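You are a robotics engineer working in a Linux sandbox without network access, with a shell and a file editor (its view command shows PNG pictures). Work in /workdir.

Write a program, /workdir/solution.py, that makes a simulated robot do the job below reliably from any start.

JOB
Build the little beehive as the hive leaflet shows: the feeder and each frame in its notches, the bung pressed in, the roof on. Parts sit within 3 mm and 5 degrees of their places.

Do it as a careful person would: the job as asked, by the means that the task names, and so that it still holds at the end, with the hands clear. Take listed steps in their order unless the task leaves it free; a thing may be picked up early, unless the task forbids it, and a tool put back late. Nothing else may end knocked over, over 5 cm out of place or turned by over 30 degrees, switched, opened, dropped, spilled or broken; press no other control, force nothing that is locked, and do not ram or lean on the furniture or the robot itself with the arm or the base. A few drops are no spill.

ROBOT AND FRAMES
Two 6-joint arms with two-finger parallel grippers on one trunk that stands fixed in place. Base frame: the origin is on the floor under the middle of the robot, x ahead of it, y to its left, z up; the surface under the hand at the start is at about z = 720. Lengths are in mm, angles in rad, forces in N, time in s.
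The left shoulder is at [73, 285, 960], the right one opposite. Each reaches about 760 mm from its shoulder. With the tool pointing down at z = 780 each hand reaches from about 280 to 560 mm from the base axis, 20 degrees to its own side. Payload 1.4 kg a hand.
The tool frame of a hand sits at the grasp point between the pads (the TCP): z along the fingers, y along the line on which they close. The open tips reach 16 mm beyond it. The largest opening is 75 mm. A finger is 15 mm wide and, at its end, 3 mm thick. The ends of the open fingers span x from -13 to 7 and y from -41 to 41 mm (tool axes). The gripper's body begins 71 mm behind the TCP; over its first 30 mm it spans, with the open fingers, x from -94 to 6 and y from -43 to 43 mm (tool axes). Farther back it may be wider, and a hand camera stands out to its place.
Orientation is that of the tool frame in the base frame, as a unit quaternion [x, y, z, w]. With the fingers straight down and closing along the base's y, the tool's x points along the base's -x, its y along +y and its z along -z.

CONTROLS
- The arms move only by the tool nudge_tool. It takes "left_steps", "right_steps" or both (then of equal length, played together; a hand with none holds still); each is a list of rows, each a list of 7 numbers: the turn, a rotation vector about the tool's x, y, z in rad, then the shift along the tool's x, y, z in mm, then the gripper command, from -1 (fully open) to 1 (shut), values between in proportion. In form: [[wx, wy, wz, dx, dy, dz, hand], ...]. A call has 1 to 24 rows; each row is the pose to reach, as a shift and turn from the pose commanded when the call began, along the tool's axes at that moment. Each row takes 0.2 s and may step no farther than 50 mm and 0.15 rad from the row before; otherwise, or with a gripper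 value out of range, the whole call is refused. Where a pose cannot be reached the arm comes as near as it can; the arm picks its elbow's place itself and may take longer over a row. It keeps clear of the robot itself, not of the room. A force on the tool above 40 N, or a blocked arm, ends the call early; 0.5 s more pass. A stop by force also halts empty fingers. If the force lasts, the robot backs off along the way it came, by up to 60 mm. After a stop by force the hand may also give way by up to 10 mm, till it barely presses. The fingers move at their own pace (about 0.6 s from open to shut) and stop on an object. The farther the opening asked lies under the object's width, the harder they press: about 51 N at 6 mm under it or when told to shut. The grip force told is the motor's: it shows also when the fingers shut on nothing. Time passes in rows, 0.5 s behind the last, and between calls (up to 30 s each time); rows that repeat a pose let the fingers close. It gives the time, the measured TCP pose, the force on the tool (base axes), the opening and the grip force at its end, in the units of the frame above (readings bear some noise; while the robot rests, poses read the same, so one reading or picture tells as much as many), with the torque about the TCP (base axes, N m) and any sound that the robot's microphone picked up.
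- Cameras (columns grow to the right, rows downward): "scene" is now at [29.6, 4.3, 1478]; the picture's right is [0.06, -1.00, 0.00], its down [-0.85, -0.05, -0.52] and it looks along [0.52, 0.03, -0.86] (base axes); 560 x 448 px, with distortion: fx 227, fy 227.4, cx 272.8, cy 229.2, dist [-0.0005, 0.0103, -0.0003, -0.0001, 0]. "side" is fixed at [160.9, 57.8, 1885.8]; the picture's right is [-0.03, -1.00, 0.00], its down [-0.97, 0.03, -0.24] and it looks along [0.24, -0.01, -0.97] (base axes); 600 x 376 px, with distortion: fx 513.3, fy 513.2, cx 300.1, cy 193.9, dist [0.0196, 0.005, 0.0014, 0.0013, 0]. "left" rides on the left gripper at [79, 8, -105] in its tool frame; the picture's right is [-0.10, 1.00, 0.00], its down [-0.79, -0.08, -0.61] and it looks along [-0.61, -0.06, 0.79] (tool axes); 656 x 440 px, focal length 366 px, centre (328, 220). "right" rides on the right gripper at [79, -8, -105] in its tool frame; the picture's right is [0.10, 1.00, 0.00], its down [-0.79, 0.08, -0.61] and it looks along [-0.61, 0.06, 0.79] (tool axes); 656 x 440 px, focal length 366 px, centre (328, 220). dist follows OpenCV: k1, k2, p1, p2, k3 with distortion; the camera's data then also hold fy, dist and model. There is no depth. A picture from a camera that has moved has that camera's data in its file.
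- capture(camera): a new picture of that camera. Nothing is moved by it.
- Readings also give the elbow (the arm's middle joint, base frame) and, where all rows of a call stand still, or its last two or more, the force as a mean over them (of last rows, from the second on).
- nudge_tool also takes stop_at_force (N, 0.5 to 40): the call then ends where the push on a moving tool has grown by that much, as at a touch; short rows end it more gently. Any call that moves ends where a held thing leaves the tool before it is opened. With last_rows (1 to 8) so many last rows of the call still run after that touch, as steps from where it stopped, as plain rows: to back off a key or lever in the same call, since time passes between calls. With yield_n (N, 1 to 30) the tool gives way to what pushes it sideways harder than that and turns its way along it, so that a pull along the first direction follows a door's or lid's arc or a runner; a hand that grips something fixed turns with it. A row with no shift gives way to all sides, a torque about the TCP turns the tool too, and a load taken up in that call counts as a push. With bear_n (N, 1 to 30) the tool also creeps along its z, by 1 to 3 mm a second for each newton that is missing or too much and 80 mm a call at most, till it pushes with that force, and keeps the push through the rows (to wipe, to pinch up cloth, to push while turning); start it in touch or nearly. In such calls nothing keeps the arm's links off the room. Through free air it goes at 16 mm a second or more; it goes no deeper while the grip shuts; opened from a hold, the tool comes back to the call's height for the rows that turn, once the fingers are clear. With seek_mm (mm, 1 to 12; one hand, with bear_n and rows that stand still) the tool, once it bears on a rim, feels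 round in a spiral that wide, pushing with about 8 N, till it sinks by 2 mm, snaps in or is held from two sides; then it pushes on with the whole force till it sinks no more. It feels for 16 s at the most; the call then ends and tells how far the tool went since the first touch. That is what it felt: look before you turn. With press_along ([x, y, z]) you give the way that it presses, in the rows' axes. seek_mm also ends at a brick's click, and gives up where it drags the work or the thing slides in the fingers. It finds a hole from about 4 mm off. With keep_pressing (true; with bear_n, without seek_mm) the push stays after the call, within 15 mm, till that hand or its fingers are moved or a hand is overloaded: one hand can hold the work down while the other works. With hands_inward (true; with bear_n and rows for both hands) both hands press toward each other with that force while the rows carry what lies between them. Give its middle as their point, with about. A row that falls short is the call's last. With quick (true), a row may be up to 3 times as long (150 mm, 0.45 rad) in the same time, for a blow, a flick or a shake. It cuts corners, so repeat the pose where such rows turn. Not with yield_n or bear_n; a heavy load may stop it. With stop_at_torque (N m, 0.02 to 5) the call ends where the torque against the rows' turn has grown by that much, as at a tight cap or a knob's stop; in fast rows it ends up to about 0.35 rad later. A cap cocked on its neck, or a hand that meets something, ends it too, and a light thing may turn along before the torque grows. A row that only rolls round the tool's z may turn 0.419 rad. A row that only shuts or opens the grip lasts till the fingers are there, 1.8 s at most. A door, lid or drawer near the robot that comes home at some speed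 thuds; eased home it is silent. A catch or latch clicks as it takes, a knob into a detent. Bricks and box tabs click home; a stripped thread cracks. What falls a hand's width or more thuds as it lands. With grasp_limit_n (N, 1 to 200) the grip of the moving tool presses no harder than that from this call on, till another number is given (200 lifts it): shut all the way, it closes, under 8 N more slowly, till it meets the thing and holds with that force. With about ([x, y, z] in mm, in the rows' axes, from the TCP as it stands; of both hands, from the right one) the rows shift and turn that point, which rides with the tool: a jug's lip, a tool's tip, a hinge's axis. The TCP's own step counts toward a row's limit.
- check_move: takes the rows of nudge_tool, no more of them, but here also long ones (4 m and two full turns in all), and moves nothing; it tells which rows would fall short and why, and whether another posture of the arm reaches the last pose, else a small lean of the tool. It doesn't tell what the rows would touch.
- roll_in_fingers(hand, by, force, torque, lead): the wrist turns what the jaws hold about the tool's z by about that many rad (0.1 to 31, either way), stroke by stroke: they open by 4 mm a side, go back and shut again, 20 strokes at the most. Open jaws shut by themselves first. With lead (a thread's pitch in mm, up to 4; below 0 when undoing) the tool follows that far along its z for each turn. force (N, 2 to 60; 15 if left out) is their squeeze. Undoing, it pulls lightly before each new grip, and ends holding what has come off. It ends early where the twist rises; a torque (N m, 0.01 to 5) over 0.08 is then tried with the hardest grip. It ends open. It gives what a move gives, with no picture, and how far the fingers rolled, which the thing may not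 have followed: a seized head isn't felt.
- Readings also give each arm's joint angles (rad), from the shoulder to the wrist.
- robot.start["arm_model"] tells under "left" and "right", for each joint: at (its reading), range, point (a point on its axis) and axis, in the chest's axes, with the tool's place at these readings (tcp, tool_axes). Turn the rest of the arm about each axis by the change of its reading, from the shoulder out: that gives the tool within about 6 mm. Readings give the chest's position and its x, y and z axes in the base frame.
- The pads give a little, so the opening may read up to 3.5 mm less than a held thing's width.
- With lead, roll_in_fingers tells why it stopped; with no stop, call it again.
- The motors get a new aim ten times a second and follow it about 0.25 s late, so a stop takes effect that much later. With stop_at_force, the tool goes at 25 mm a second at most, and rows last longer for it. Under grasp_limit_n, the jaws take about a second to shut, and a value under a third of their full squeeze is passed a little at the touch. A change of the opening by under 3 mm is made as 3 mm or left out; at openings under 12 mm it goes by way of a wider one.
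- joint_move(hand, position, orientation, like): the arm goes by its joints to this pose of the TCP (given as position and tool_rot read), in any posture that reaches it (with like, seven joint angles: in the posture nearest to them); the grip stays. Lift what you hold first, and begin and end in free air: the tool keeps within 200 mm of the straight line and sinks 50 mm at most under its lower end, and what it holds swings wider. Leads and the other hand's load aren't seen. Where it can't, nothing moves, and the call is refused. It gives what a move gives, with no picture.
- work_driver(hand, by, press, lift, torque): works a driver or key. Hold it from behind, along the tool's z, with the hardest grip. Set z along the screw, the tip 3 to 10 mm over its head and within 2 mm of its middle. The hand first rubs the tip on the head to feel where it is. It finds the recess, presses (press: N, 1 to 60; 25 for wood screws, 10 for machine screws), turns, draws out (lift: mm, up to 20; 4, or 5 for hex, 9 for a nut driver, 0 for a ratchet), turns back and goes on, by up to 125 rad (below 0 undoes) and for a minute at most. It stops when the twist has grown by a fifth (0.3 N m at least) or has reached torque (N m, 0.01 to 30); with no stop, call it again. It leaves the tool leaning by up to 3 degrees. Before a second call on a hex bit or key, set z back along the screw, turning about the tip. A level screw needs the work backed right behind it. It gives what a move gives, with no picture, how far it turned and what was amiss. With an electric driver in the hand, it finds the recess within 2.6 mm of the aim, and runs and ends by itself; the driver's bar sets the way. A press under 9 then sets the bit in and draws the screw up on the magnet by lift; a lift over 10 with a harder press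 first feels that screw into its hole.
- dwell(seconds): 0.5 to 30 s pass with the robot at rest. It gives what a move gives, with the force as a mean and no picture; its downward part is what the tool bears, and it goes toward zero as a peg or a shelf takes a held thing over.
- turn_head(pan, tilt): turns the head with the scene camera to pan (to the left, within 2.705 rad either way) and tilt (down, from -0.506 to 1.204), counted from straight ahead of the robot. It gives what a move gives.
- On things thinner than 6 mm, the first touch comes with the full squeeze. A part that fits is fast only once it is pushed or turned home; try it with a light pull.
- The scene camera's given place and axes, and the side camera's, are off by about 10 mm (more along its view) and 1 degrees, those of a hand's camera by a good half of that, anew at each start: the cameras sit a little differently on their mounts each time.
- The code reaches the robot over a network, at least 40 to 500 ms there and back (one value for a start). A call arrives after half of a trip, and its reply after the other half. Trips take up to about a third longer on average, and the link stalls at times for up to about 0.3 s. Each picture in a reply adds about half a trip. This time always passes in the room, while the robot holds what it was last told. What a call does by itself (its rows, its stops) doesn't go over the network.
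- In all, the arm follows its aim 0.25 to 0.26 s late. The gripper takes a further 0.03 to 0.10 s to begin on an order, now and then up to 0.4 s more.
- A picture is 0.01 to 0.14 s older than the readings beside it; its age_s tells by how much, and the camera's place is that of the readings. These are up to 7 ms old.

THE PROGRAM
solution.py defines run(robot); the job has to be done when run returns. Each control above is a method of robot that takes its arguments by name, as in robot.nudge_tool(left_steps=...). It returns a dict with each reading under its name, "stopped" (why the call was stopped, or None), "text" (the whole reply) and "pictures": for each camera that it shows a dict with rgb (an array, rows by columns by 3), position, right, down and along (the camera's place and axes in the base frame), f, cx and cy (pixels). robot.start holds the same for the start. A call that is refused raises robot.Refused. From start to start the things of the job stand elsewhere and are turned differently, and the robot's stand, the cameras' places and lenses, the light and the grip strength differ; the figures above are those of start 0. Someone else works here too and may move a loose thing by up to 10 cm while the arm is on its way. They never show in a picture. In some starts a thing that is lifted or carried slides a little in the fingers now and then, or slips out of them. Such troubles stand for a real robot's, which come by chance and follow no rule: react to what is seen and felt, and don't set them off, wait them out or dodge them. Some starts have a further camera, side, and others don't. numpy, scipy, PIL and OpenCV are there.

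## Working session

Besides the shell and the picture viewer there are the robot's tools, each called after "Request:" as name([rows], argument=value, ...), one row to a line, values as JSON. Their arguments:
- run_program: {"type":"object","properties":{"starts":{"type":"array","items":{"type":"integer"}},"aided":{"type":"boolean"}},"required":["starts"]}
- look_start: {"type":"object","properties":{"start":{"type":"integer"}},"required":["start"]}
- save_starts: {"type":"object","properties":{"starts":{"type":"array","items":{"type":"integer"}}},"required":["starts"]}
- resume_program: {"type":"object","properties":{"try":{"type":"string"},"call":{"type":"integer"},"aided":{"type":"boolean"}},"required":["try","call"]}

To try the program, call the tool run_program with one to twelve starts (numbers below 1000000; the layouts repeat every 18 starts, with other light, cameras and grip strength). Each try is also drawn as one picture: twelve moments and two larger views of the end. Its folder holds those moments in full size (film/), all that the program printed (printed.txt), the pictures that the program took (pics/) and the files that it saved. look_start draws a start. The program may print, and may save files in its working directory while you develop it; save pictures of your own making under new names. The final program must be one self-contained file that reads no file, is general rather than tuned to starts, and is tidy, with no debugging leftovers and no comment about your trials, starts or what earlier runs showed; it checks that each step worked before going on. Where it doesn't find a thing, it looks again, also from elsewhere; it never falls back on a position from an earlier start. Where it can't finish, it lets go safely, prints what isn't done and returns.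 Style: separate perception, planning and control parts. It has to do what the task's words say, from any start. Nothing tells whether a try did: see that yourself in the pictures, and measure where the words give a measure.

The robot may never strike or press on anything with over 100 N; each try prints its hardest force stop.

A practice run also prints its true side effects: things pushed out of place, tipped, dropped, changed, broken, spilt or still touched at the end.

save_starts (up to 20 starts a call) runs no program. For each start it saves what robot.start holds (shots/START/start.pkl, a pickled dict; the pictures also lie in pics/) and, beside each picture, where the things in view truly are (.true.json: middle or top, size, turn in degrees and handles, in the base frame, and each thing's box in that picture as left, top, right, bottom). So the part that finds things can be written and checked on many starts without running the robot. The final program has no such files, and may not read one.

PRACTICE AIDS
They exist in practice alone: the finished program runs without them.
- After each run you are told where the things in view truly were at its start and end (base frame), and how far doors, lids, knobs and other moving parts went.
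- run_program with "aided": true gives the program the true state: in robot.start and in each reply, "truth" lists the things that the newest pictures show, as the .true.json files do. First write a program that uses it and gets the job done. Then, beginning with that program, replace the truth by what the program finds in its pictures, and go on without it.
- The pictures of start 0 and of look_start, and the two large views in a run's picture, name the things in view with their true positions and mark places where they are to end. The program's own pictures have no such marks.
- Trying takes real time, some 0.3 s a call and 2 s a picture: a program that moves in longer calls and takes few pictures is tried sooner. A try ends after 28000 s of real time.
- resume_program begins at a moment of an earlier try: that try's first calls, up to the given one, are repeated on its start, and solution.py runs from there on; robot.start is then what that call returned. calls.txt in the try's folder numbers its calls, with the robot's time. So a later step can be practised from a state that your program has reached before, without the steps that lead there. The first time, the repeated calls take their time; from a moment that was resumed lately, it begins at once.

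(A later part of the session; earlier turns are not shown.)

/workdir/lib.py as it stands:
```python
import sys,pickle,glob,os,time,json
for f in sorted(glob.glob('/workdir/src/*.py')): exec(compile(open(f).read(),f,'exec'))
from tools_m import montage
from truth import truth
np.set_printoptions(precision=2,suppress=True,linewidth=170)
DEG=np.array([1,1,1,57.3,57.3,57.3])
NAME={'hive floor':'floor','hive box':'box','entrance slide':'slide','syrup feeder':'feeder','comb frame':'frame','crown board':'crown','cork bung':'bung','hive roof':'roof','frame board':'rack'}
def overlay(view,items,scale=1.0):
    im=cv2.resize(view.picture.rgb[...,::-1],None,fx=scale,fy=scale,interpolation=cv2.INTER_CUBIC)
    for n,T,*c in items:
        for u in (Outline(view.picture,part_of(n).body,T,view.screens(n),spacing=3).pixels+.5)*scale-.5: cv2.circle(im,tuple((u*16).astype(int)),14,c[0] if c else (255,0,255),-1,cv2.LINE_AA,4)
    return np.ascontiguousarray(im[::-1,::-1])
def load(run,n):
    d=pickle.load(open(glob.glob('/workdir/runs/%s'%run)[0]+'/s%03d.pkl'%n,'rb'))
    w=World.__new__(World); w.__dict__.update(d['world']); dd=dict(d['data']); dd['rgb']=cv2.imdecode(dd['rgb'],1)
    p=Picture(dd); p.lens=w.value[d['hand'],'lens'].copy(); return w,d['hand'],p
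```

```bash
cd /workdir; cat src/m_hands.py
```

```text
# ======================================================================================
# Control III: taking, passing on and fitting parts
# ======================================================================================

FINGERTIPS = np.array([(x, y, 15.0) for x in (-10, 5) for y in (-15, 15)])
BLOCKED = 4.5  # mm that a hand stays behind its goal when something is in its way
TOUCH = 0.15  # kg with which a part is held against its seat
PUSHES = (2.2, 2.7, 3.2, 3.7, 4.2)  # kg with which a tight part is pressed home
# Where a part is aimed, beside its place, after it has been blocked so many times.
DODGES = [shift(x, y) for x, y in ((0, 0), (0, 0), (-1.5, 0), (1.5, 0), (0, 1.5), (0, -1.5), (-2.5, 0), (2.5, 0))]


class Handler:
    def __init__(self, world, arms, eyes, scout):
        self.world, self.arms, self.eyes, self.scout = world, arms, eyes, scout
        self.failed_grasps = collections.defaultdict(list)

    def go_to(self, hand, tool, opening=None):
        posture, margin = Space.now(self.world, hand).solve(tool)
        if margin < -0.05:
            raise Mishap(f"the {hand} arm cannot reach its goal")
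        self.arms.go(hand, posture, opening)

    def tool_for(self, name, T):
        """The pose of the hand that brings its part to T."""
        return T @ inverse(self.world.value[name])

    def back_off(self, hand):
        self.arms.line(hand, self.world.pose(hand) @ shift(z=-APPROACH))

    # ---- taking

    def confirm(self, hand, name):
        """Looks at a part once more before it is taken; tells if it still lies where it was believed to."""
        world, before = self.world, self.world.pose(name)
        picture = self.eyes.shoot(hand)
        self.eyes.see_landmark(hand, picture, [name])
        if world.holder[name] in SIDE:
            if not self.eyes.see_held(hand, picture, name):
                raise Mishap(f"the {name} is not seen in the other hand")
            return True
        world.doubt(name, doubt_about(part_of(name).body.middle, 1.5, 1.0))
        if not self.eyes.see(hand, picture, name, GOOD_FIT, [[(name, lying_doubt(part_of(name), before, 6, 5))]]):
            views, zone = [View(world, hand, picture)], around(middle_of(world, name), 130)
            sightings = search(views, name, lying_poses(world, name), *zone, [before])
            if not sightings or sightings[0].rating < 0.5 or offset_of(name, sightings[0].T, before) > 6:
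                self.scout.lose(name)
                self.scout.believe(name, sightings)
                self.scout.settle(name, hand, views, zone, sightings)
                return False
            self.eyes.see(hand, picture, name, 0.45)
        return offset_of(name, world.pose(name), before) < 12

    def take(self, hand, name, grasp):
        """Grips a part; tells if it did, or if the part was found elsewhere and a new plan is needed."""
        world, arms, giver = self.world, self.arms, self.world.holder[name]
        self.go_to(hand, world.pose(name) @ grasp.coming @ shift(z=-APPROACH), grasp.opening)
        if abs(world.width[hand] - grasp.opening) > 2.5:
            arms.fingers(hand, grasp.opening)
        if not self.confirm(hand, name):
            return False
        self.failed_grasps[name].append((hand, grasp))
        tool = world.pose(name) @ grasp.coming
        back = -tool[:3, 2]
        arms.line_up(hand, tool @ shift(z=-min(grasp.depth + 4, APPROACH - 6)), back, FINGERTIPS, 2.0)
        for left in np.arange(0, grasp.depth - 5, 16)[::-1]:
            arms.line(hand, tool @ shift(z=-left), step=7.0, touching=True)
            if arms.stray(hand, tool, back, FINGERTIPS)[1] > left + BLOCKED + 1:
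                self.back_off(hand)
                raise Mishap(f"the {hand} fingers met something on their way to the {name}")
        arms.line_up(hand, tool, back, FINGERTIPS, 2.0, tries=2)
        arms.fingers(hand, 0)
        if grasp.askew:
            world.put(name, world.pose(name) @ turn("z", grasp.askew), doubt_about(grasp.T, 6, 3))
        if not -4.5 < world.width[hand] - grasp.width < 3.5:
            arms.fingers(hand, grasp.opening)
            self.back_off(hand)
            world.doubt(name, doubt_about(grasp.T, 5, 5))
            raise Mishap(f"the {hand} fingers did not close on the {name} as they should")
        self.failed_grasps[name].pop()
        if giver in SIDE:
            arms.bear(giver, 0.0)
        else:
            self.scout.last_rest[name] = world.pose(name)
        world.hand_to(name, hand, doubt_about(grasp.T, (0.7, 4, 0.7), (4, 1.5, 4)))
        world.take_fact(hand, name, inverse(grasp.T), doubt_about(grasp.T, (20, 0.7, 20), (1, 20, 1)))
        if giver in SIDE:
            arms.bear(hand, part_of(name).mass)
            arms.fingers(giver, min(world.width[giver] + 20, OPEN_WIDTH))
            self.back_off(giver)
        return True

    def check_load(self, hand, base=None):
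        """Feels and looks how the held part lies in the fingers now, and where its base is; tells which was seen."""
        name = self.world.held(hand)
        if self.world.width[hand] < EMPTY:
            raise Mishap(f"the {name} has slipped out of the {hand} hand")
        picture = self.eyes.shoot(hand)
        return base and self.eyes.see_base(hand, picture, base), self.eyes.see_held(hand, picture, name)

    def lift(self, hand, rise):
        """Takes the held part's weight and moves it by `rise`, out from among the things round it."""
        mass = part_of(self.world.held(hand)).mass
        self.arms.line(hand, pose(rise) @ self.world.pose(hand), step=14.0, weight=mass)
        self.check_load(hand)

    def get_clear(self, hand):
        """Lets a hand bear just the weight of its part, and lifts that part if it is on its way into its seat."""
        name = self.world.held(hand)
        if name:
            beside, above = misfit(self.world, name)
            rise = max(SEATS[name].hover[2, 3] - above, 0) * (beside < 25)
            self.arms.line(hand, shift(z=rise) @ self.world.pose(hand), step=14.0, weight=part_of(name).mass)
        else:
            self.world.bear(hand, 0.0)

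    # ---- letting go

    def release(self, hand, opening, holder, doubt):
        world = self.world
        self.arms.bear(hand, 0.0)
        world.hand_to(world.held(hand), holder, doubt)
        self.arms.fingers(hand, opening)
        world.strain(hand, False)
        self.back_off(hand)

    def set_down(self, hand, grasp, stop):
        """Puts the held part down on the way, to be taken anew."""
        name = self.world.held(hand)
        self.go_to(hand, self.tool_for(name, stop.clear))
        self.check_load(hand)
        self.arms.line(hand, self.tool_for(name, shift(z=8) @ stop.T))
        self.arms.line(hand, self.tool_for(name, shift(z=-2) @ stop.T), step=5.0, touching=True)
        self.arms.bear(hand, -TOUCH)
        self.release(hand, grasp.opening, None, doubt_about(part_of(name).body.middle, 2, 2))

    # ---- working with the shut fingertips

    def hover(self, hand, name, poke):
        """Brings the shut fingers over a part's top."""
        tool = pose(top_of(self.world, name)) @ poke
        self.arms.make_way(OTHER[hand], np.array([tool, shift(z=POKE_HEIGHT) @ tool]))
        self.go_to(hand, shift(z=POKE_HEIGHT) @ tool)
        self.arms.fingers(hand, 0)

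    def touch(self, hand, name, poke, weight):
        """Sets the shut fingertips down on a part's top, with so much weight (kg); gives the pose aimed at."""
        tool = pose(top_of(self.world, name)) @ poke
        self.arms.line_up(hand, shift(z=9) @ tool, UP, FINGERTIP[None], 1.5)
        self.arms.line(hand, shift(z=-2) @ tool, step=6.0, touching=True)
        self.arms.bear(hand, -weight)
        return tool

    def rise(self, hand):
        self.arms.bear(hand, 0.0)
        self.arms.line(hand, shift(z=POKE_HEIGHT) @ self.world.pose(hand))

    def drag(self, name):
        """Draws a part that no grasp reaches into the open, where it is looked for anew."""
        world, plan = self.world, plan_drag(self.world, name)
        if plan is None:
            self.scout.lose(name)
            raise Mishap(f"the {name} is out of reach")
        hand, poke, shifts = plan
        self.hover(hand, name, poke)
        if self.confirm(hand, name):
            tool = self.touch(hand, name, poke, 0.4 + 2 * part_of(name).mass)
            self.arms.glide(hand, [pose(offset) @ tool for offset in shifts])
            world.put(name, pose(shifts[-1]) @ world.pose(name), spread(10, 10))
            self.scout.last_rest[name] = world.pose(name)
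            self.rise(hand)
            self.scout.lose(name)

    def press_in(self, name):
        """Presses a part that lies in its seat home, ever harder; tells if it was heard to snap in."""
        plan = plan_poke(self.world, name)
        if plan is None:
            raise Mishap(f"no hand can press on the {name}")
        hand, poke = plan
        self.hover(hand, name, poke)
        for weight in PUSHES:
            picture = self.eyes.shoot(hand)
            self.eyes.see_base(hand, picture, SEATS[name].base)
            if self.eyes.see(hand, picture, name, 0.5) is False:
                self.scout.lose(name, fallen=True)
                raise Mishap(f"the {name} is not seen in its place")
            self.touch(hand, name, poke, 2 * TOUCH)
            self.arms.push(hand, weight)
            self.rise(hand)
            if self.arms.snapped:
                return True
        return False

    # ---- fitting

    def post_watcher(self, hand, name, tools):
        """Sets the free hand's camera where it sees the held part and its seat together; tells if it could."""
        world, seat, watcher = self.world, SEATS[name], OTHER[hand]
        body, place = part_of(name).body, world.pose(seat.base) @ seat.place
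        corners = itertools.product(*np.c_[body.low, body.high][:2], (seat.watched - 25, seat.watched + 40))
        postures = Space(world, hand, ()).solve(np.array(tools))[0]
        wish = Wish(apply(place, np.array(list(corners))), 150 + body.radius, (0.7, 0.5 * SIDE[hand], -0.6),
                    world.pile("floor") + [name], avoid=[body for q in postures for body in arm_bodies(world, hand, q)])
        try:
            self.scout.place_camera(watcher, wish)
        except Mishap:
            return False
        return True

    def look_at_seat(self, hand, watched):
        name = self.world.held(hand)
        base = SEATS[name].base
        seen = [self.check_load(hand, base)]
        if watched:
            picture = self.eyes.shoot(OTHER[hand])
            seen.append((self.eyes.see_base(OTHER[hand], picture, base), self.eyes.see_held(OTHER[hand], picture, name)))
        base_seen, part_seen = zip(*seen)
        if False in base_seen and not any(base_seen):
            raise Astray(f"the {base} is not where it was")
        if False in part_seen and not any(part_seen):
            raise Adrift(f"the {name} is not seen in the {hand} hand")

    def feel_way_in(self, hand, tools, points):
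        """Moves through tool poses that may bring a touch; tells if nothing blocked the way."""
        for tool in tools:
            self.arms.line(hand, tool, step=6.0, touching=True)
            if self.arms.stray(hand, tool, UP, points)[1] > BLOCKED + 2 * (tool is tools[-1]):
                return False
        return True

    def install(self, hand, grasp, stop):
        """Brings the held part into its place and lets it go there."""
        world, arms, name = self.world, self.arms, self.world.held(hand)
        seat, part = SEATS[name], part_of(name)
        facing = inverse(world.pose(seat.base) @ seat.place) @ stop.T

        def tool(offset):
            return self.tool_for(name, world.pose(seat.base) @ seat.place @ offset @ facing)

        def corners():
            return apply(world.value[name], part.body.corners)

        self.go_to(hand, tool(seat.hover))
        watched = self.post_watcher(hand, name, [tool(pose()), tool(pose()) @ shift(z=-APPROACH - 15), tool(seat.hover)])
        self.look_at_seat(hand, watched)
        arms.line_up(hand, tool(seat.hover), UP, corners(), 3.5)
        blocks = 0
        for attempt in range(len(DODGES)):
            entry, *steps = [DODGES[blocks] @ offset for offset in (seat.entry, *seat.steps[:-1])] + seat.steps[-1:]
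            world.strain(hand, False)
            arms.line(hand, tool(entry), step=14.0, weight=part.mass)
            self.look_at_seat(hand, watched)
            arms.line_up(hand, tool(entry), UP, corners(), seat.play)
            if not self.feel_way_in(hand, [tool(step) for step in steps], corners()):
                blocks += 1
                continue
            arms.bear(hand, -TOUCH)
            world.strain(hand, True)
            self.look_at_seat(hand, watched)
            if is_seated(world, name, (0.12 * attempt - 0.4 * seat.limits[0], part.body.radius / 50 - 0.6)):
                self.release(hand, grasp.opening, seat.base, doubt_about(part.body.middle, 1.2, 1.0))
                return
        raise Mishap(f"the {name} did not go into its place")
```

```bash
cd /workdir; cat mock.py why.py; cat reach.py; ls runs | tail -12; ls shots
```

```text
# offline logic test: kinematic robot, perception faked from the truth.  mock.py layout[,..] [parts..]
import sys,os,pickle,time,glob,traceback
for f in sorted(glob.glob('/workdir/src/*.py')): exec(compile(open(f).read(),f,'exec'))
np.set_printoptions(precision=1,suppress=True,linewidth=200)
TRUE=pickle.load(open('/workdir/v/truth18.pkl','rb')); VERB=os.environ.get('V')
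def say(*a):
    if VERB: print('   ',*a,flush=True)
class Mock:
    class Refused(Exception): pass
    def __init__(s,i):
        s.rng=r=np.random.default_rng(i); s.P={k:v.copy() for k,v in TRUE[i%18].items() if k!='stock'}; s.t=0; s.calls=0
        for n in s.P:   # rest on whatever is below
            if n in('slide','roof','crown','feeder','bung','box') and not (n=='feeder' and s.P[n][2,3]>803):
                low=apply(s.P[n],part_of(n).body.corners)[:,2].min(); s.P[n][2,3]+=max(0,720-low)
        s.off={h:r.normal(size=6)*np.radians([1,1,1.2,1.8,1.8,1.8]) for h in SIDE}; s.base={h:shoulder(h)@from_twist(r.normal(size=6)*[4,4,3,.006,.006,.006]) for h in SIDE}
        s.mount={h:CAMERA_MOUNT[h]@from_twist(r.normal(size=6)*[3,3,3,.008,.008,.008]) for h in SIDE}
        s.told={'left':shift(274,13,984)@DOWN,'right':shift(286,-270,1022)@DOWN}; s.cmd=dict(s.told); s.w={h:75.0 for h in SIDE}; s.hold={}; s.hits={}
        s.start=s.reply(None)
    def links(s,h,told=None):
        q=joint_angles(shoulder(h),s.told[h] if told is None else told)
        return link_poses(s.base[h],q+s.off[h]+FLEX*gravity_torques(link_poses(shoulder(h),q),*(s.world.load[h] if hasattr(s,'world') else ())))
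    def reply(s,stopped):
        r=dict(t=s.t,stopped=stopped,text='',pictures={})
        for h in SIDE: r.update({h+'_position':s.told[h][:3,3].copy(),h+'_tool_rot':Rotation.from_matrix(s.told[h][:3,:3]).as_quat(),h+'_width':s.w[h],h+'_force':[0,0,0],h+'_grasp_force':50.0*(h in s.hold)})
        return r
    def extent(s,h,T):
        back,front=-9,5; pts=np.array([(x,y,z) for x,z in ((0,13),(0,8),(-8,6),(3,4),(-8,0)) for y in np.arange(-s.w[h]/2-.01,s.w[h]/2+.2,.2)]); best=None
        for n,P in s.P.items():
            if n in('rack','floor'): continue
            loc=apply(inverse(P)@T,pts); ins=np.min([so.depth(loc) for so in part_of(n).body.solids],0)<0
            if ins.any() and (best is None or ins.sum()>best[0]): best=(ins.sum(),n,pts[ins,1].min(),pts[ins,1].max())
        return best
    def nudge_tool(s,left_steps=None,right_steps=None,**o):
        s.calls+=1; h='left' if left_steps else 'right'; rows=left_steps or right_steps; C=s.cmd[h]; last=pose(); stopped=None
        assert 1<=len(rows)<=24
        for v in rows:
            D=from_twist(np.r_[v[3:6],v[:3]]); mm,deg=gap(last,D); assert mm<=50 and deg<=8.59,(mm,deg); last=D; s.t+=.2
            q=joint_angles(shoulder(h),C@D); qc=np.clip(q,JOINT_LOW,JOINT_HIGH); T=link_poses(shoulder(h),qc)[-1]; s.cmd[h]=T
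            if gap(T,C@D)[0]>8: s.hits['limit '+h]=round(max(s.hits.get('limit '+h,0),gap(T,C@D)[0]))
            qe=qc; ld=s.world.load[h]
            for _ in range(4 if ld else 0): LL=link_poses(shoulder(h),qe); qe=qc+(gravity_torques(LL,*ld)-gravity_torques(LL))/STIFFNESS
            T=link_poses(shoulder(h),qe+s.rng.normal(size=6)*.0007-np.clip(qe-joint_angles(shoulder(h),s.told[h]),-FRICTION,FRICTION))[-1]
            L=s.links(h,T); held=s.hold.get(h,(None,))[0]; both=held and s.hold.get(OTHER[h],(None,))[0]==held
            if held and not both:
                P=L[-1]@s.hold[h][1]; pts=apply(P,part_of(held).skin); old=apply(s.P[held],part_of(held).skin)
                seat=SEATS.get(held); floor=719.5
                if seat:
                    S=s.P[seat.base]@seat.place; e=apply(P,part_of(held).body.middle)-apply(S,part_of(held).body.middle)
                    if np.hypot(*e[:2])<6: floor=apply(S,part_of(held).skin)[:,2].min()-.3
                if pts[:,2].min()<floor and pts[:,2].min()<old[:,2].min():
                    k=np.clip((old[:,2].min()-floor)/(old[:,2].min()-pts[:,2].min()),0,1); T=blend(s.told[h],T,k); L=s.links(h,T); P=L[-1]@s.hold[h][1]; stopped='touch' if o else None
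                s.P[held]=P
                for n,Q in s.P.items():
                    if n!=held and not(held=='roof' and n not in('floor','rack')) and not(held=='bung' and n=='crown'):
                        d=distances(pts,[(part_of(n).body,Q)],5.0).min()
                        if d<-3.1: s.hits[f'{held}>{n}']=round(min(s.hits.get(f'{held}>{n}',0),d),1)
            s.told[h]=T
            balls=arm_balls(round(s.w[h])); pts=np.einsum('nij,nj->ni',L[balls[:,0].astype(int)][:,:3,:3],balls[:,1:4])+L[balls[:,0].astype(int)][:,:3,3]
            Lo=s.links(OTHER[h])
            for n,B in [(n,[(part_of(n).body,Q)]) for n,Q in s.P.items() if n!=held]+[('table',[(TABLE_TOP,pose())]),('around',[(SURROUNDINGS,s.P['floor'])]),('arm',[(gripper_body(round(s.w[OTHER[h]])),Lo[-1])]+[(b,Lo[k]) for k,b in LINK_BODIES])]:
                d=(distances(pts,B,balls[:,4]+5)-balls[:,4]).min()
                if d<-1 and n!='bung': s.hits[f'{h[0]}>{n}']=round(min(s.hits.get(f'{h[0]}>{n}',0),d),1); say('HIT',h,n,d,'call',s.calls,[f.name for f in traceback.extract_stack()[2:-3]])
            want=(1-v[6])*37.5
            if want>s.w[h]+1:
                s.hold.pop(h,None); s.w[h]=want
            elif h not in s.hold and want<s.w[h]-1:
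                e=s.extent(h,L[-1])
                if e and want<e[3]-e[2]:
                    G=inverse(L[-1])@s.P[e[1]]; k=np.argmax(np.abs(G[1,:3])); ax=G[:3,k]*np.sign(G[1,k])
                    if e[1]!='bung': G=from_twist(np.r_[0,0,0,np.cross(ax,Y)])@G
                    G=shift(y=-(e[2]+e[3])/2)@G; s.hold[h]=(e[1],G); s.P[e[1]]=L[-1]@G; s.w[h]=min(75.,e[3]-e[2]+8); e2=s.extent(h,L[-1]); s.w[h]=e2[3]-e2[2] if e2 and e2[1]==e[1] else e[3]-e[2]
                else: s.w[h]=want
            if stopped: break
        s.t+=.7
        return s.reply(stopped)
    def capture(s,camera):
        s.calls+=1; C=s.told[camera]@CAMERA_MOUNT[camera]
        return dict(pictures={camera:dict(rgb=np.zeros((440,656,3),np.uint8),f=366,cx=328,cy=220,position=C[:3,3],right=C[:3,0],down=C[:3,1],along=C[:3,2],
            true=(inverse(s.links(camera)[-1]@s.mount[camera]),{k:v.copy() for k,v in s.P.items()},inverse(s.mount[camera])))})
_init=Picture.__init__
def init(s,d): _init(s,d); s.true=d['true']
Picture.__init__=init
def candidates(p,body):
    back,P,tool=p.true
    return [back@T@A for n,T in {**P,'stock':P['rack']}.items() if part_of(n).body is body for A in part_of(n).alike] or [tool]
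def fit_body(p,body,T,cov,screens=()):
    G=min(candidates(p,body),key=lambda G:gap(G,T)[0]+2*gap(G,T)[1]); o=Outline(p,body,T,screens); v=to_twist(inverse(T)@G)
    if len(o)<8: return Match(T)
    if v@np.linalg.solve(cov+spread(.7,.3),v)>40: return Match(T,np.zeros((10,10)),np.zeros(10),.3,len(o),0)
    o=Outline(p,body,G,screens); J=o.jacobian(G)[1]; hits=np.bincount(body.edge[o.index])[body.edge[o.index]]; w=.6/(.5+.08*hits); e=np.random.normal(size=len(o))*.4
    return Match(G,J.T@(J*w[:,None]),J.T@(w*e),.85,len(o),1)
def search(views,name,rests,low,high,guesses=(),fits=6):
    out=[]; part=part_of(name)
    for n in views[-1].picture.true[1]:
        if part_of(n) is not part_of('rack' if name=='stock' else name): continue
        best=max(views,key=lambda v:len(Outline(v.picture,part.body,v.picture.true[0]@v.picture.true[1][n],v.arms))); G=best.picture.true[0]@views[-1].picture.true[1][n]
        m=fit_body(best.picture,part.body,G,spread(1,1),best.arms); T=best.camera@G
        if m.count>25 and (np.array(low)-90<T[:2,3]).all() and (T[:2,3]<np.array(high)+90).all() and not is_taken(views[0].world,name,T):
            x=Sighting(name,T,doubt_about(part.body.middle,1.5,1)); x.hits,x.count,x.match=.85*m.count,m.count,m; out.append(x)
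    return out
_plan=plan_legs
def plan_legs(w,n,*a,**k):
    t=time.time(); L=_plan(w,n,*a,**k); txt=L and ' '.join('%s%s(w%d t%d%s)'%(l.hand[0],'~'*l.end.in_air,l.grasp.width,tilt_of(l.end.T@l.grasp.T@DOWN),' a%d'%l.grasp.askew if l.grasp.askew else '') for l in L)
    say('PLAN',n,txt,'%.1fs'%(time.time()-t)); PL.setdefault(n,txt); return L
_bi=Builder.__init__
def bi(s,r): _bi(s,r); r.world=s.world
Builder.__init__=bi
_print=print; MSG=[]
def print(*a,**k):
    if VERB: _print(*a,**k)
    elif not k: MSG.append(' '.join(map(str,a)))
def _push(s,h,kg): s.snapped=kg>2.5; say('push',h,kg,'tilt %d'%tilt_of(s.world.pose(h)@DOWN),s.world.posture(h),sag(s.world.posture(h),1.0)*100)
Arms.push=_push
_glide=Arms.glide
def glide(s,h,tools):
    m=s.robot; tip=apply(m.links(h)[-1],FINGERTIP); n=min(m.P,key=lambda n:np.linalg.norm(apply(m.P[n],part_of(n).body.middle)-tip)); d=tools[-1][:3,3]-tools[0][:3,3]
    MSG.append(f'drag {n} {d}'); _glide(s,h,tools); m.P[n]=pose(d)@m.P[n]
Arms.glide=glide
if os.environ.get('PRE'): exec(open(os.environ['PRE']).read())
if __name__=='__main__':
    if sys.argv[2:]:
        for k in list(SEATS):
            if k not in sys.argv[2:]: del SEATS[k]
    for i in map(int,sys.argv[1].split(',')):
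        PL={}; MSG.clear(); np.random.seed(i); m=Mock(i); t=time.time()
        try: run(m)
        except Exception: _print(traceback.format_exc())
        bad={n:round(float(e)) for n,se in SEATS.items() if (e:=offset_of(n,m.P[n],m.P[se.base]@se.place))>3}
        _print(f'== {i} sim {m.t:.0f} cpu {time.time()-t:.0f} calls {m.calls} bad {bad} hits',{k:float(v) for k,v in m.hits.items()},'\n   ',{k:v for k,v in PL.items() if v is None or ') ' in v or ' a' in v or os.environ.get('ALL')},'\n   ',list(dict.fromkeys(MSG)),flush=True)
# why.py layout part : which grasps are reachable at the start, and what blocks them
from reach import *
i,name=int(sys.argv[1]),sys.argv[2]; w=world_for(i,name); part=part_of(name); T=w.pose(name); print(T.round(2)); print('in rack',(inverse(w.pose('rack'))@T)[:3,3], apply(inverse(w.pose('rack'))@T,part.body.corners).min(0), apply(inverse(w.pose('rack'))@T,part.body.corners).max(0))
B={n:[(part_of(n).body,w.pose(n))] for n in w.holder}; B['trunk']=[(TRUNK,pose())]; B['table']=[(TABLE_TOP,pose())]; B['around']=[(SURROUNDINGS,w.pose('floor'))]
rows=[]
for h in SIDE:
    sp=Space(w,h,())
    for k,g in enumerate(part.grasps):
        q,m=sp.solve(np.array([T@g.T@shift(z=-d) for d in (0,10,22,36,APPROACH)]))
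        if m.min()>0:
            c={n:Space(w,h,b).clearance(q,g.opening,8.).min() for n,b in B.items()}
            rows.append((min(c.values()),h,k,g.width,round(float(m.min()),2),(g.T@shift(z=8))[:3,3].round(),(T@g.T)[:3,2].round(2),{n:round(float(v),1) for n,v in c.items() if v<6}))
for r in sorted(rows,key=lambda r:-r[0])[:int(sys.argv[3]) if sys.argv[3:] else 8]: print(*r[1:])
t=time.time(); L=plan_legs(w,name); print(L and [(l.hand,l.grasp.width,l.end.in_air) for l in L],time.time()-t)
from lib import *
TRUE=pickle.load(open('/workdir/v/truth18.pkl','rb'))
def world_for(i,name):
    P=TRUE[i]; w=World(); w.surveyed=True
    for h in SIDE: w.read(h,shift(270,300*SIDE[h],1100)@DOWN); w.width[h]=75.
    w.put('floor',P['floor'],spread(1,1)); w.put('rack',P['rack'],spread(1,1)); done=True
    for n,s in SEATS.items():
        if n==name: done=False
        T=w.pose(s.base)@s.place if done else P[n].copy()
        if not done and n not in FRAMES and T[2,3]<800: T[2,3]+=max(0,720-apply(T,part_of(n).body.corners)[:,2].min())
        w.put(n,T,spread(1,1))
    return w
def best(w,name,T,grasps,hands=SIDE,app=(0,15,35)):
    out=[]; bodies=obstacles(w,[name]); G=np.array([g.T for g in grasps]); part=part_of(name)
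    for h in hands:
        sp=Space(w,h,bodies+[(part.body,T)]*(name!='bung')); q,m=sp.solve(T@G); m=np.minimum(m,sp.solve(shift(z=25)@T@G)[1])
        for k in np.argsort(-m):
            if m[k]<0: break
            g=grasps[k]; c=sp.clearance(sp.solve(np.array([T@g.T@shift(z=-d) for d in app]))[0],g.opening,8.).min()
            if c>1: out.append((h[0],round(float(m[k]),2),g.tag,round(float(c),1)))
            if len(out)>=(3 if h=='left' else 6): break
    return out
def fam(tip,across,down,width,pitches,shifts,room,roll=0,yaw=0):
    out=[]
    for p in pitches:
        for s in shifts:
            for g in pinches(tip,across,down,width,(p,),(s,),room):
                c=np.array(tip,float)-8*np.array(down); al=np.cross(across,down)
                M=pose(c)@from_twist(np.r_[0,0,0,np.radians(yaw)*np.array(down)])@from_twist(np.r_[0,0,0,np.radians(roll)*al])@pose(-c)
                g.T=pose(-np.array(down)*abs(np.sin(np.radians(roll)))*(width/2+room-3))@M@g.T; g.tag=(p,s,roll,yaw); out.append(g)
    return out
if __name__=='__main__':
  for i in range(18):
    w=world_for(i,'roof'); T=w.pose('roof'); S=w.pose('box')@SEATS['roof'].place
    G=fam((0,0,48),X,-UP,14.2,range(-35,91,5),(0,12,-12,22,-22,30,-30,36,-36),10)
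    print(i,'roof',T[:3,3].round(),'yaw %d'%yaw_of(T),'floor',S[:2,3].round(),'\n   pick',best(w,'roof',T,G)[:2],'\n   place',best(w,'roof',S,G)[:4])
024_start20
024_start21
024_start23
024_start29
024_start34
025_start2
026_start37
026_start40
026_start48
026_start49
026_start51
026_start53
0
1
10
11
12
13
14
15
16
17
18
19
2
20
21
22
23
24
25
26
27
28
29
3
30
31
32
33
34
35
4
5
6
7
8
9
```

```bash
cd /workdir; export OMP_NUM_THREADS=1 OPENBLAS_NUM_THREADS=1; python why.py 12 slide 4 2>&1 | cut -c1-220; python why.py 15 slide 4 | cut -c1-220; ls shots/12/pics shots/15/pics; python - <<'E'
from PIL import Image
import glob
ims=[]
for s in (12,15):
    f=glob.glob(f'/workdir/shots/{s}/pics/*_scene.png')[0]; g=glob.glob(f'/workdir/shots/{s}/pics/*_right.png')[0]
    ims+= [Image.open(f).crop((200,130,460,330)).resize((572,440),Image.LANCZOS),Image.open(g)]
W=Image.new('RGB',(1228,880))
for k,im in enumerate(ims): W.paste(im,((k%2)*572,(k//2)*440))
W.save('/workdir/v/out.png')
E
```

```text
[[   0.31   -0.29   -0.9   506.85]
 [   0.1     0.96   -0.28 -124.73]
 [   0.95    0.      0.33  730.19]
 [   0.      0.      0.      1.  ]]
in rack [198.85 100.27   0.19] [120.75  47.78   0.19] [209.13 131.61  28.71]
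right 126 66 0.99 [ 3.  0. 70.] [ 0.42  0.13 -0.9 ] {'box': -2.7, 'slide': 4.5, 'frame 2': -1.7, 'frame 3': 0.2}
right 124 66 0.37 [ 3.  0. 70.] [-0.07 -0.02 -1.  ] {'box': -4.6, 'slide': 4.5}
right 93 66 0.83 [ 3.  0. 50.] [ 0.18  0.06 -0.98] {'box': -4.6, 'slide': 4.5}
right 109 66 0.85 [ 3.  0. 62.] [ 0.18  0.06 -0.98] {'box': -4.8, 'slide': 4.5}
None 12.847558498382568
[[   0.17   -0.28   -0.95  316.31]
 [   0.05    0.96   -0.27 -346.3 ]
 [   0.98    0.      0.17  729.28]
 [   0.      0.      0.      1.  ]]
in rack [-48.67 -45.29  -0.72] [-126.69  -87.13   -9.48] [-44.21 -12.72  16.46]
right 92 66 0.55 [ 3.  0. 50.] [ 0.08  0.02 -1.  ] {'rack': -13.6, 'slide': 4.5, 'frame 3': -11.0, 'frame 4': -3.8, 'frame 5': -2.8, 'trunk': -4.2}
right 29 66 0.44 [ 8.  0. 12.] [ 0.33  0.09 -0.94] {'rack': -15.2, 'slide': 4.5, 'frame 3': -8.6, 'frame 4': -4.5, 'frame 5': -3.2, 'trunk': -10.8}
right 108 66 0.51 [ 3.  0. 62.] [ 0.08  0.02 -1.  ] {'rack': -11.0, 'slide': 4.5, 'frame 3': -8.5, 'frame 4': -3.9, 'frame 5': 0.9, 'trunk': -15.2}
right 44 66 0.67 [ 5.  0. 20.] [ 0.08  0.02 -1.  ] {'rack': -14.3, 'slide': 4.5, 'frame 3': -15.6, 'frame 4': -7.9, 'frame 5': -7.9}
None 6.988218307495117
shots/12/pics:
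000_left.json
000_left.png
000_left.true.json
000_right.json
000_right.png
000_right.true.json
000_scene.json
000_scene.png
000_scene.true.json
000_side.json
000_side.png
000_side.true.json

shots/15/pics:
000_left.json
000_left.png
000_left.true.json
000_right.json
000_right.png
000_right.true.json
000_scene.json
000_scene.png
000_scene.true.json
000_side.json
000_side.png
000_side.true.json
```

View /workdir/v/out.png

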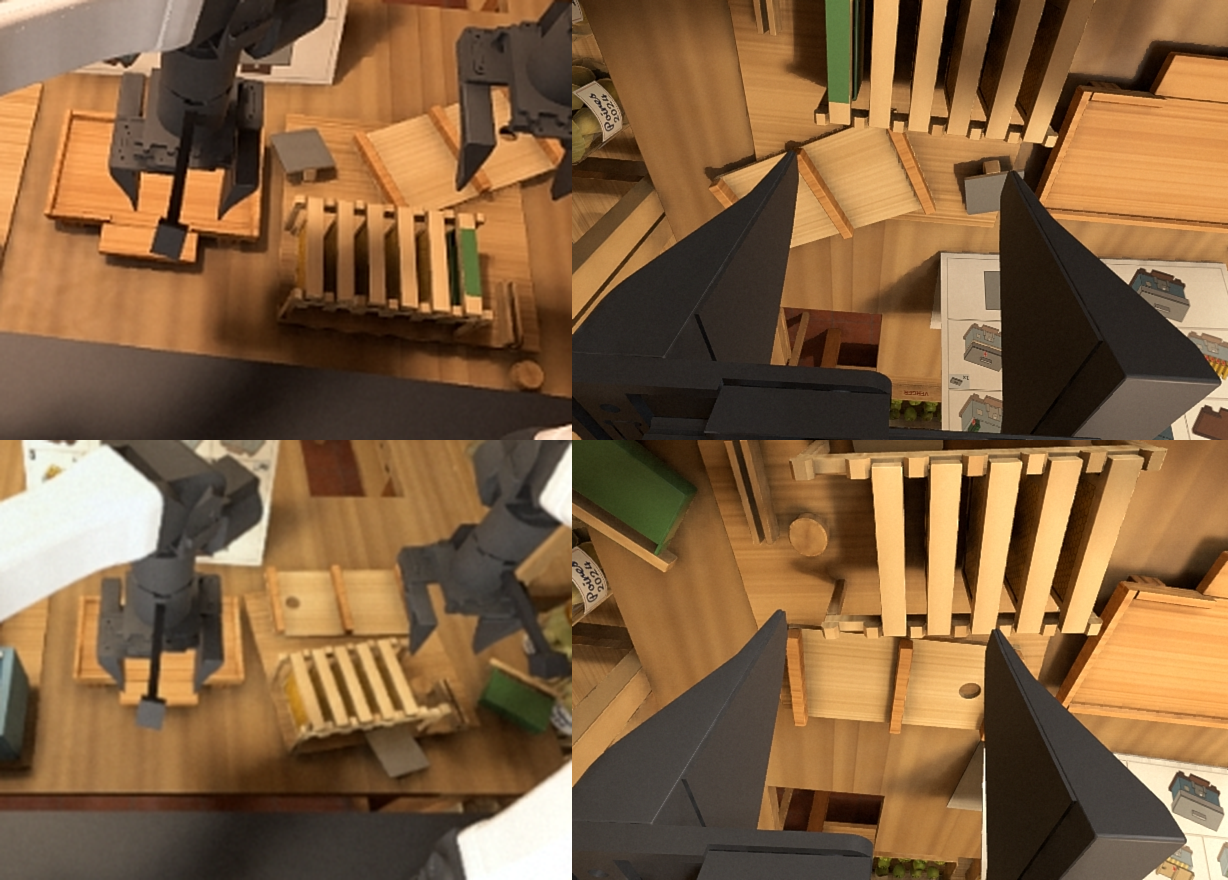

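```bash
cd /workdir; cat dev_rec.py | head -90; grep -n -i "drag\|PLAN slide\|glide" runs/026_start48/log.txt | head -30 | cut -c1-200
```

```text
# ---- development only: records every picture with the belief before it, and logs the steps
import pickle, time as _time, resource, traceback
_LOG=open('log.txt','w'); _TR=open('trace.txt','w'); _N=[0]; _T0=_time.time(); _R=[None]; _CALLS=[]
np.set_printoptions(precision=1,suppress=True,linewidth=200)
DEG=np.array([1,1,1,57.3,57.3,57.3])
_print=print
def log(*a): _print(*a,file=_LOG,flush=True)
def print(*a): log('PRINT',*a); _print(*a)
class _Rec:
    def __init__(s,r): s.r=r; s.start=r.start; s.calls=0; s.t=0; s.Refused=r.Refused; _R[0]=s; s.cmd={h:pose(r.start[h+'_position'],Rotation.from_quat(r.start[h+'_tool_rot']).as_matrix()) for h in SIDE}
    def capture(s,**k):
        s.calls+=1; s.last=s.r.capture(**k); return s.last
    def __getattr__(s,n):
        def f(**k):
            s.calls+=1; r=getattr(s.r,n)(**k); s.t=r.get('t',s.t)
            extra=[l for l in r['text'].split('\n') if not l.startswith(('t:','left','right','chest','head')) and l.strip()]
            extra=[l[:130] for l in extra if not l.startswith('stopped')]
            if r.get('stopped') or extra: log('  NOTE',s.calls,(r['stopped'] or '')[:130],extra,r['left_force'],r['right_force'])
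            for h in SIDE:
                if h+'_steps' in k:
                    M=pose(r[h+'_position'],Rotation.from_quat(r[h+'_tool_rot']).as_matrix()); v=k[h+'_steps'][-1]
                    s.cmd[h]=s.cmd[h]@from_twist(np.r_[v[3:6],v[:3]]) if not r.get('stopped') else M
                    C=s.cmd[h]; w=s.world; _CALLS.append((s.calls,h,C,M,w.held(h),w.load[h],np.array(r[h+'_force']),np.array(r[h+'_wrist_torque'])))
                    _print(s.calls,h[0],len(k[h+'_steps']),'t%.1f'%s.t,M[:3,3],'lead',C[:3,3]-M[:3,3],np.degrees(Rotation.from_matrix(C[:3,:3]@M[:3,:3].T).as_rotvec()),'F',np.array(r[h+'_force']),'w',r[h+'_width'],r[h+'_grasp_force'],'STOP'*bool(r.get('stopped')),file=_TR,flush=True)
            return r
        return f
def _wrap(c,n,post):
    f=getattr(c,n)
    def g(self,*a,**k):
        r=f(self,*a,**k); post(self,r,*a,**k); return r
    setattr(c,n,g)
def _shot(self,p,hand):
    _N[0]+=1; r=self.robot.last; d=dict(r['pictures'][hand]); d['rgb']=cv2.imencode('.png',d['rgb'])[1]
    pickle.dump(dict(hand=hand,world=self.world.__dict__,data=d,truth=r.get('truth')),open('s%03d.pkl'%_N[0],'wb'))
    log('shot',_N[0],hand,'call',self.robot.calls,'t %.0f real %.0f cpu %.0f mem %d'%(self.robot.t,_time.time()-_T0,_time.process_time(),resource.getrusage(0).ru_maxrss/1000))
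_wrap(Eyes,'shoot',_shot)
_wrap(Builder,'__init__',lambda s,r,robot: setattr(robot,'world',s.world))
_fit=fit_body; _M=[]
def fit_body(p,b,T,*a,**k): m=_fit(p,b,T,*a,**k); _M.append((m,T)); del _M[:-4]; return m
_see=Eyes.see
def _see2(s,h,p,n,*a,**k):
    _M.clear(); r=_see(s,h,p,n,*a,**k); m,T=max(_M,key=lambda x:x[0].score-.04*(x is not _M[0]))
    log('   see',n,r,'/'.join('%.2f'%x[0].score for x in _M),'n%d'%m.count,to_twist(inverse(T)@m.T)*DEG); return r
Eyes.see=_see2
_wrap(Eyes,'spot',lambda s,r,h,p,n,*a: log('   spot',n,r))
_search=search
def search(views,n,*a,**k):
    R=_search(views,n,*a,**k); log('  search',n,*['%.2f:%.0f(%d,%d,%d|%d/%d)'%(x.rating,x.weight,*apply(x.T,part_of(n).body.middle),yaw_of(x.T),tilt_of(x.T)) for x in R[:1]+[x for x in R if x.differs(R[0])][:2]]); return R
_pl=plan_legs
def plan_legs(w,n,*a,**k):
    L=_pl(w,n,*a,**k); log('PLAN',n,L and ['%s%s w%d t%d a%d @%s'%(l.hand[0],'~'*l.end.in_air,l.grasp.width,tilt_of(l.end.T@l.grasp.T@DOWN),l.grasp.askew,(l.grasp.T@shift(z=8))[:3,3].round()) for l in L]); return L
_wrap(Arms,'fingers',lambda s,r,h,w,**k: log('  fingers',h,'%.0f'%w,s.world.width[h],s.reply[h+'_grasp_force'],s.reply[h+'_force']))
_wrap(Arms,'line_up',lambda s,r,h,T,b,P,*a,**k: log('  line_up',np.array(s.stray(h,T,b,P)),'call',s.robot.calls))
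_wrap(Arms,'go',lambda s,r,h,q,*a: log('  go',h,s.world.pose(h)[:3,3],'call',s.robot.calls))
_wrap(Arms,'bear',lambda s,r,h,kg: log('  bear',kg,s.world.pose(h)[:3,3],s.reply[h+'_force'],'call',s.robot.calls))
_wrap(Handler,'feel_way_in',lambda s,r,h,T,P: log('  feel',r,np.array(s.arms.stray(h,T[-1],UP,P)),s.arms.reply[h+'_force'],'call',s.arms.robot.calls))
_wrap(Arms,'push',lambda s,r,h,kg: log('  push',h,kg,s.snapped,s.world.pose(h)[:3,3],'call',s.robot.calls))
_wrap(Arms,'glide',lambda s,r,h,T: log('  glide',h,T[-1][:3,3]-T[0][:3,3],s.world.pose(h)[:3,3]-T[-1][:3,3],'call',s.robot.calls))
_mis=misfit
def misfit(w,n):
    r=_mis(w,n); T,C=w.relative(SEATS[n].base,n); log('  misfit',n,np.array(r),'sd',np.sqrt(np.diag(C))*DEG,T[:3,3]); return r
_run=run
def run(robot):
    try: _run(_Rec(robot))
    except Exception: log(traceback.format_exc()); _print('CRASH')
    pickle.dump(_CALLS,open('calls.pkl','wb'))
101:PLAN slide None
110:  glide right [24.  0.  0.] [-11.9  -1.2  -0.6] call 66
124:PLAN slide None
132:  glide right [24.  0.  0.] [-10.9   1.2  -0.6] call 85
146:PLAN slide None
154:  glide right [24.  0.  0.] [-10.4   0.8  -0.6] call 103
164:PLAN slide None
172:  glide right [24.  0.  0.] [-12.2  -0.6   0.2] call 118
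182:PLAN slide None
190:  glide right [24.  0.  0.] [-12.1  -1.2   0.9] call 134
200:PLAN slide None
208:  glide right [24.  0.  0.] [-11.   -0.    0.5] call 151
218:PLAN slide None
226:  glide right [24.  0.  0.] [-11.4  -1.8   0.5] call 166
236:PLAN slide None
244:  glide right [24.  0.  0.] [-11.4  -0.1   0.2] call 181
254:PLAN slide None
262:  glide right [24.  0.  0.] [-9.9 -0.8 -0.1] call 197
272:PLAN slide None
280:  glide right [24.  0.  0.] [-11.9  -0.3   0.1] call 212
290:PLAN slide None
298:  glide right [24.  0.  0.] [-10.4  -0.4  -0.2] call 227
308:PLAN slide None
316:  glide right [24.  0.  0.] [-11.    0.3   0. ] call 243
326:PLAN slide None
334:  glide right [24.  0.  0.] [-12.   -0.8   0.5] call 258
344:PLAN slide None
352:  glide right [24.  0.  0.] [-9.9  0.3 -0.4] call 273
362:PLAN slide None
370:  glide right [24.  0.  0.] [-9.9 -0.4 -0.3] call 289
```

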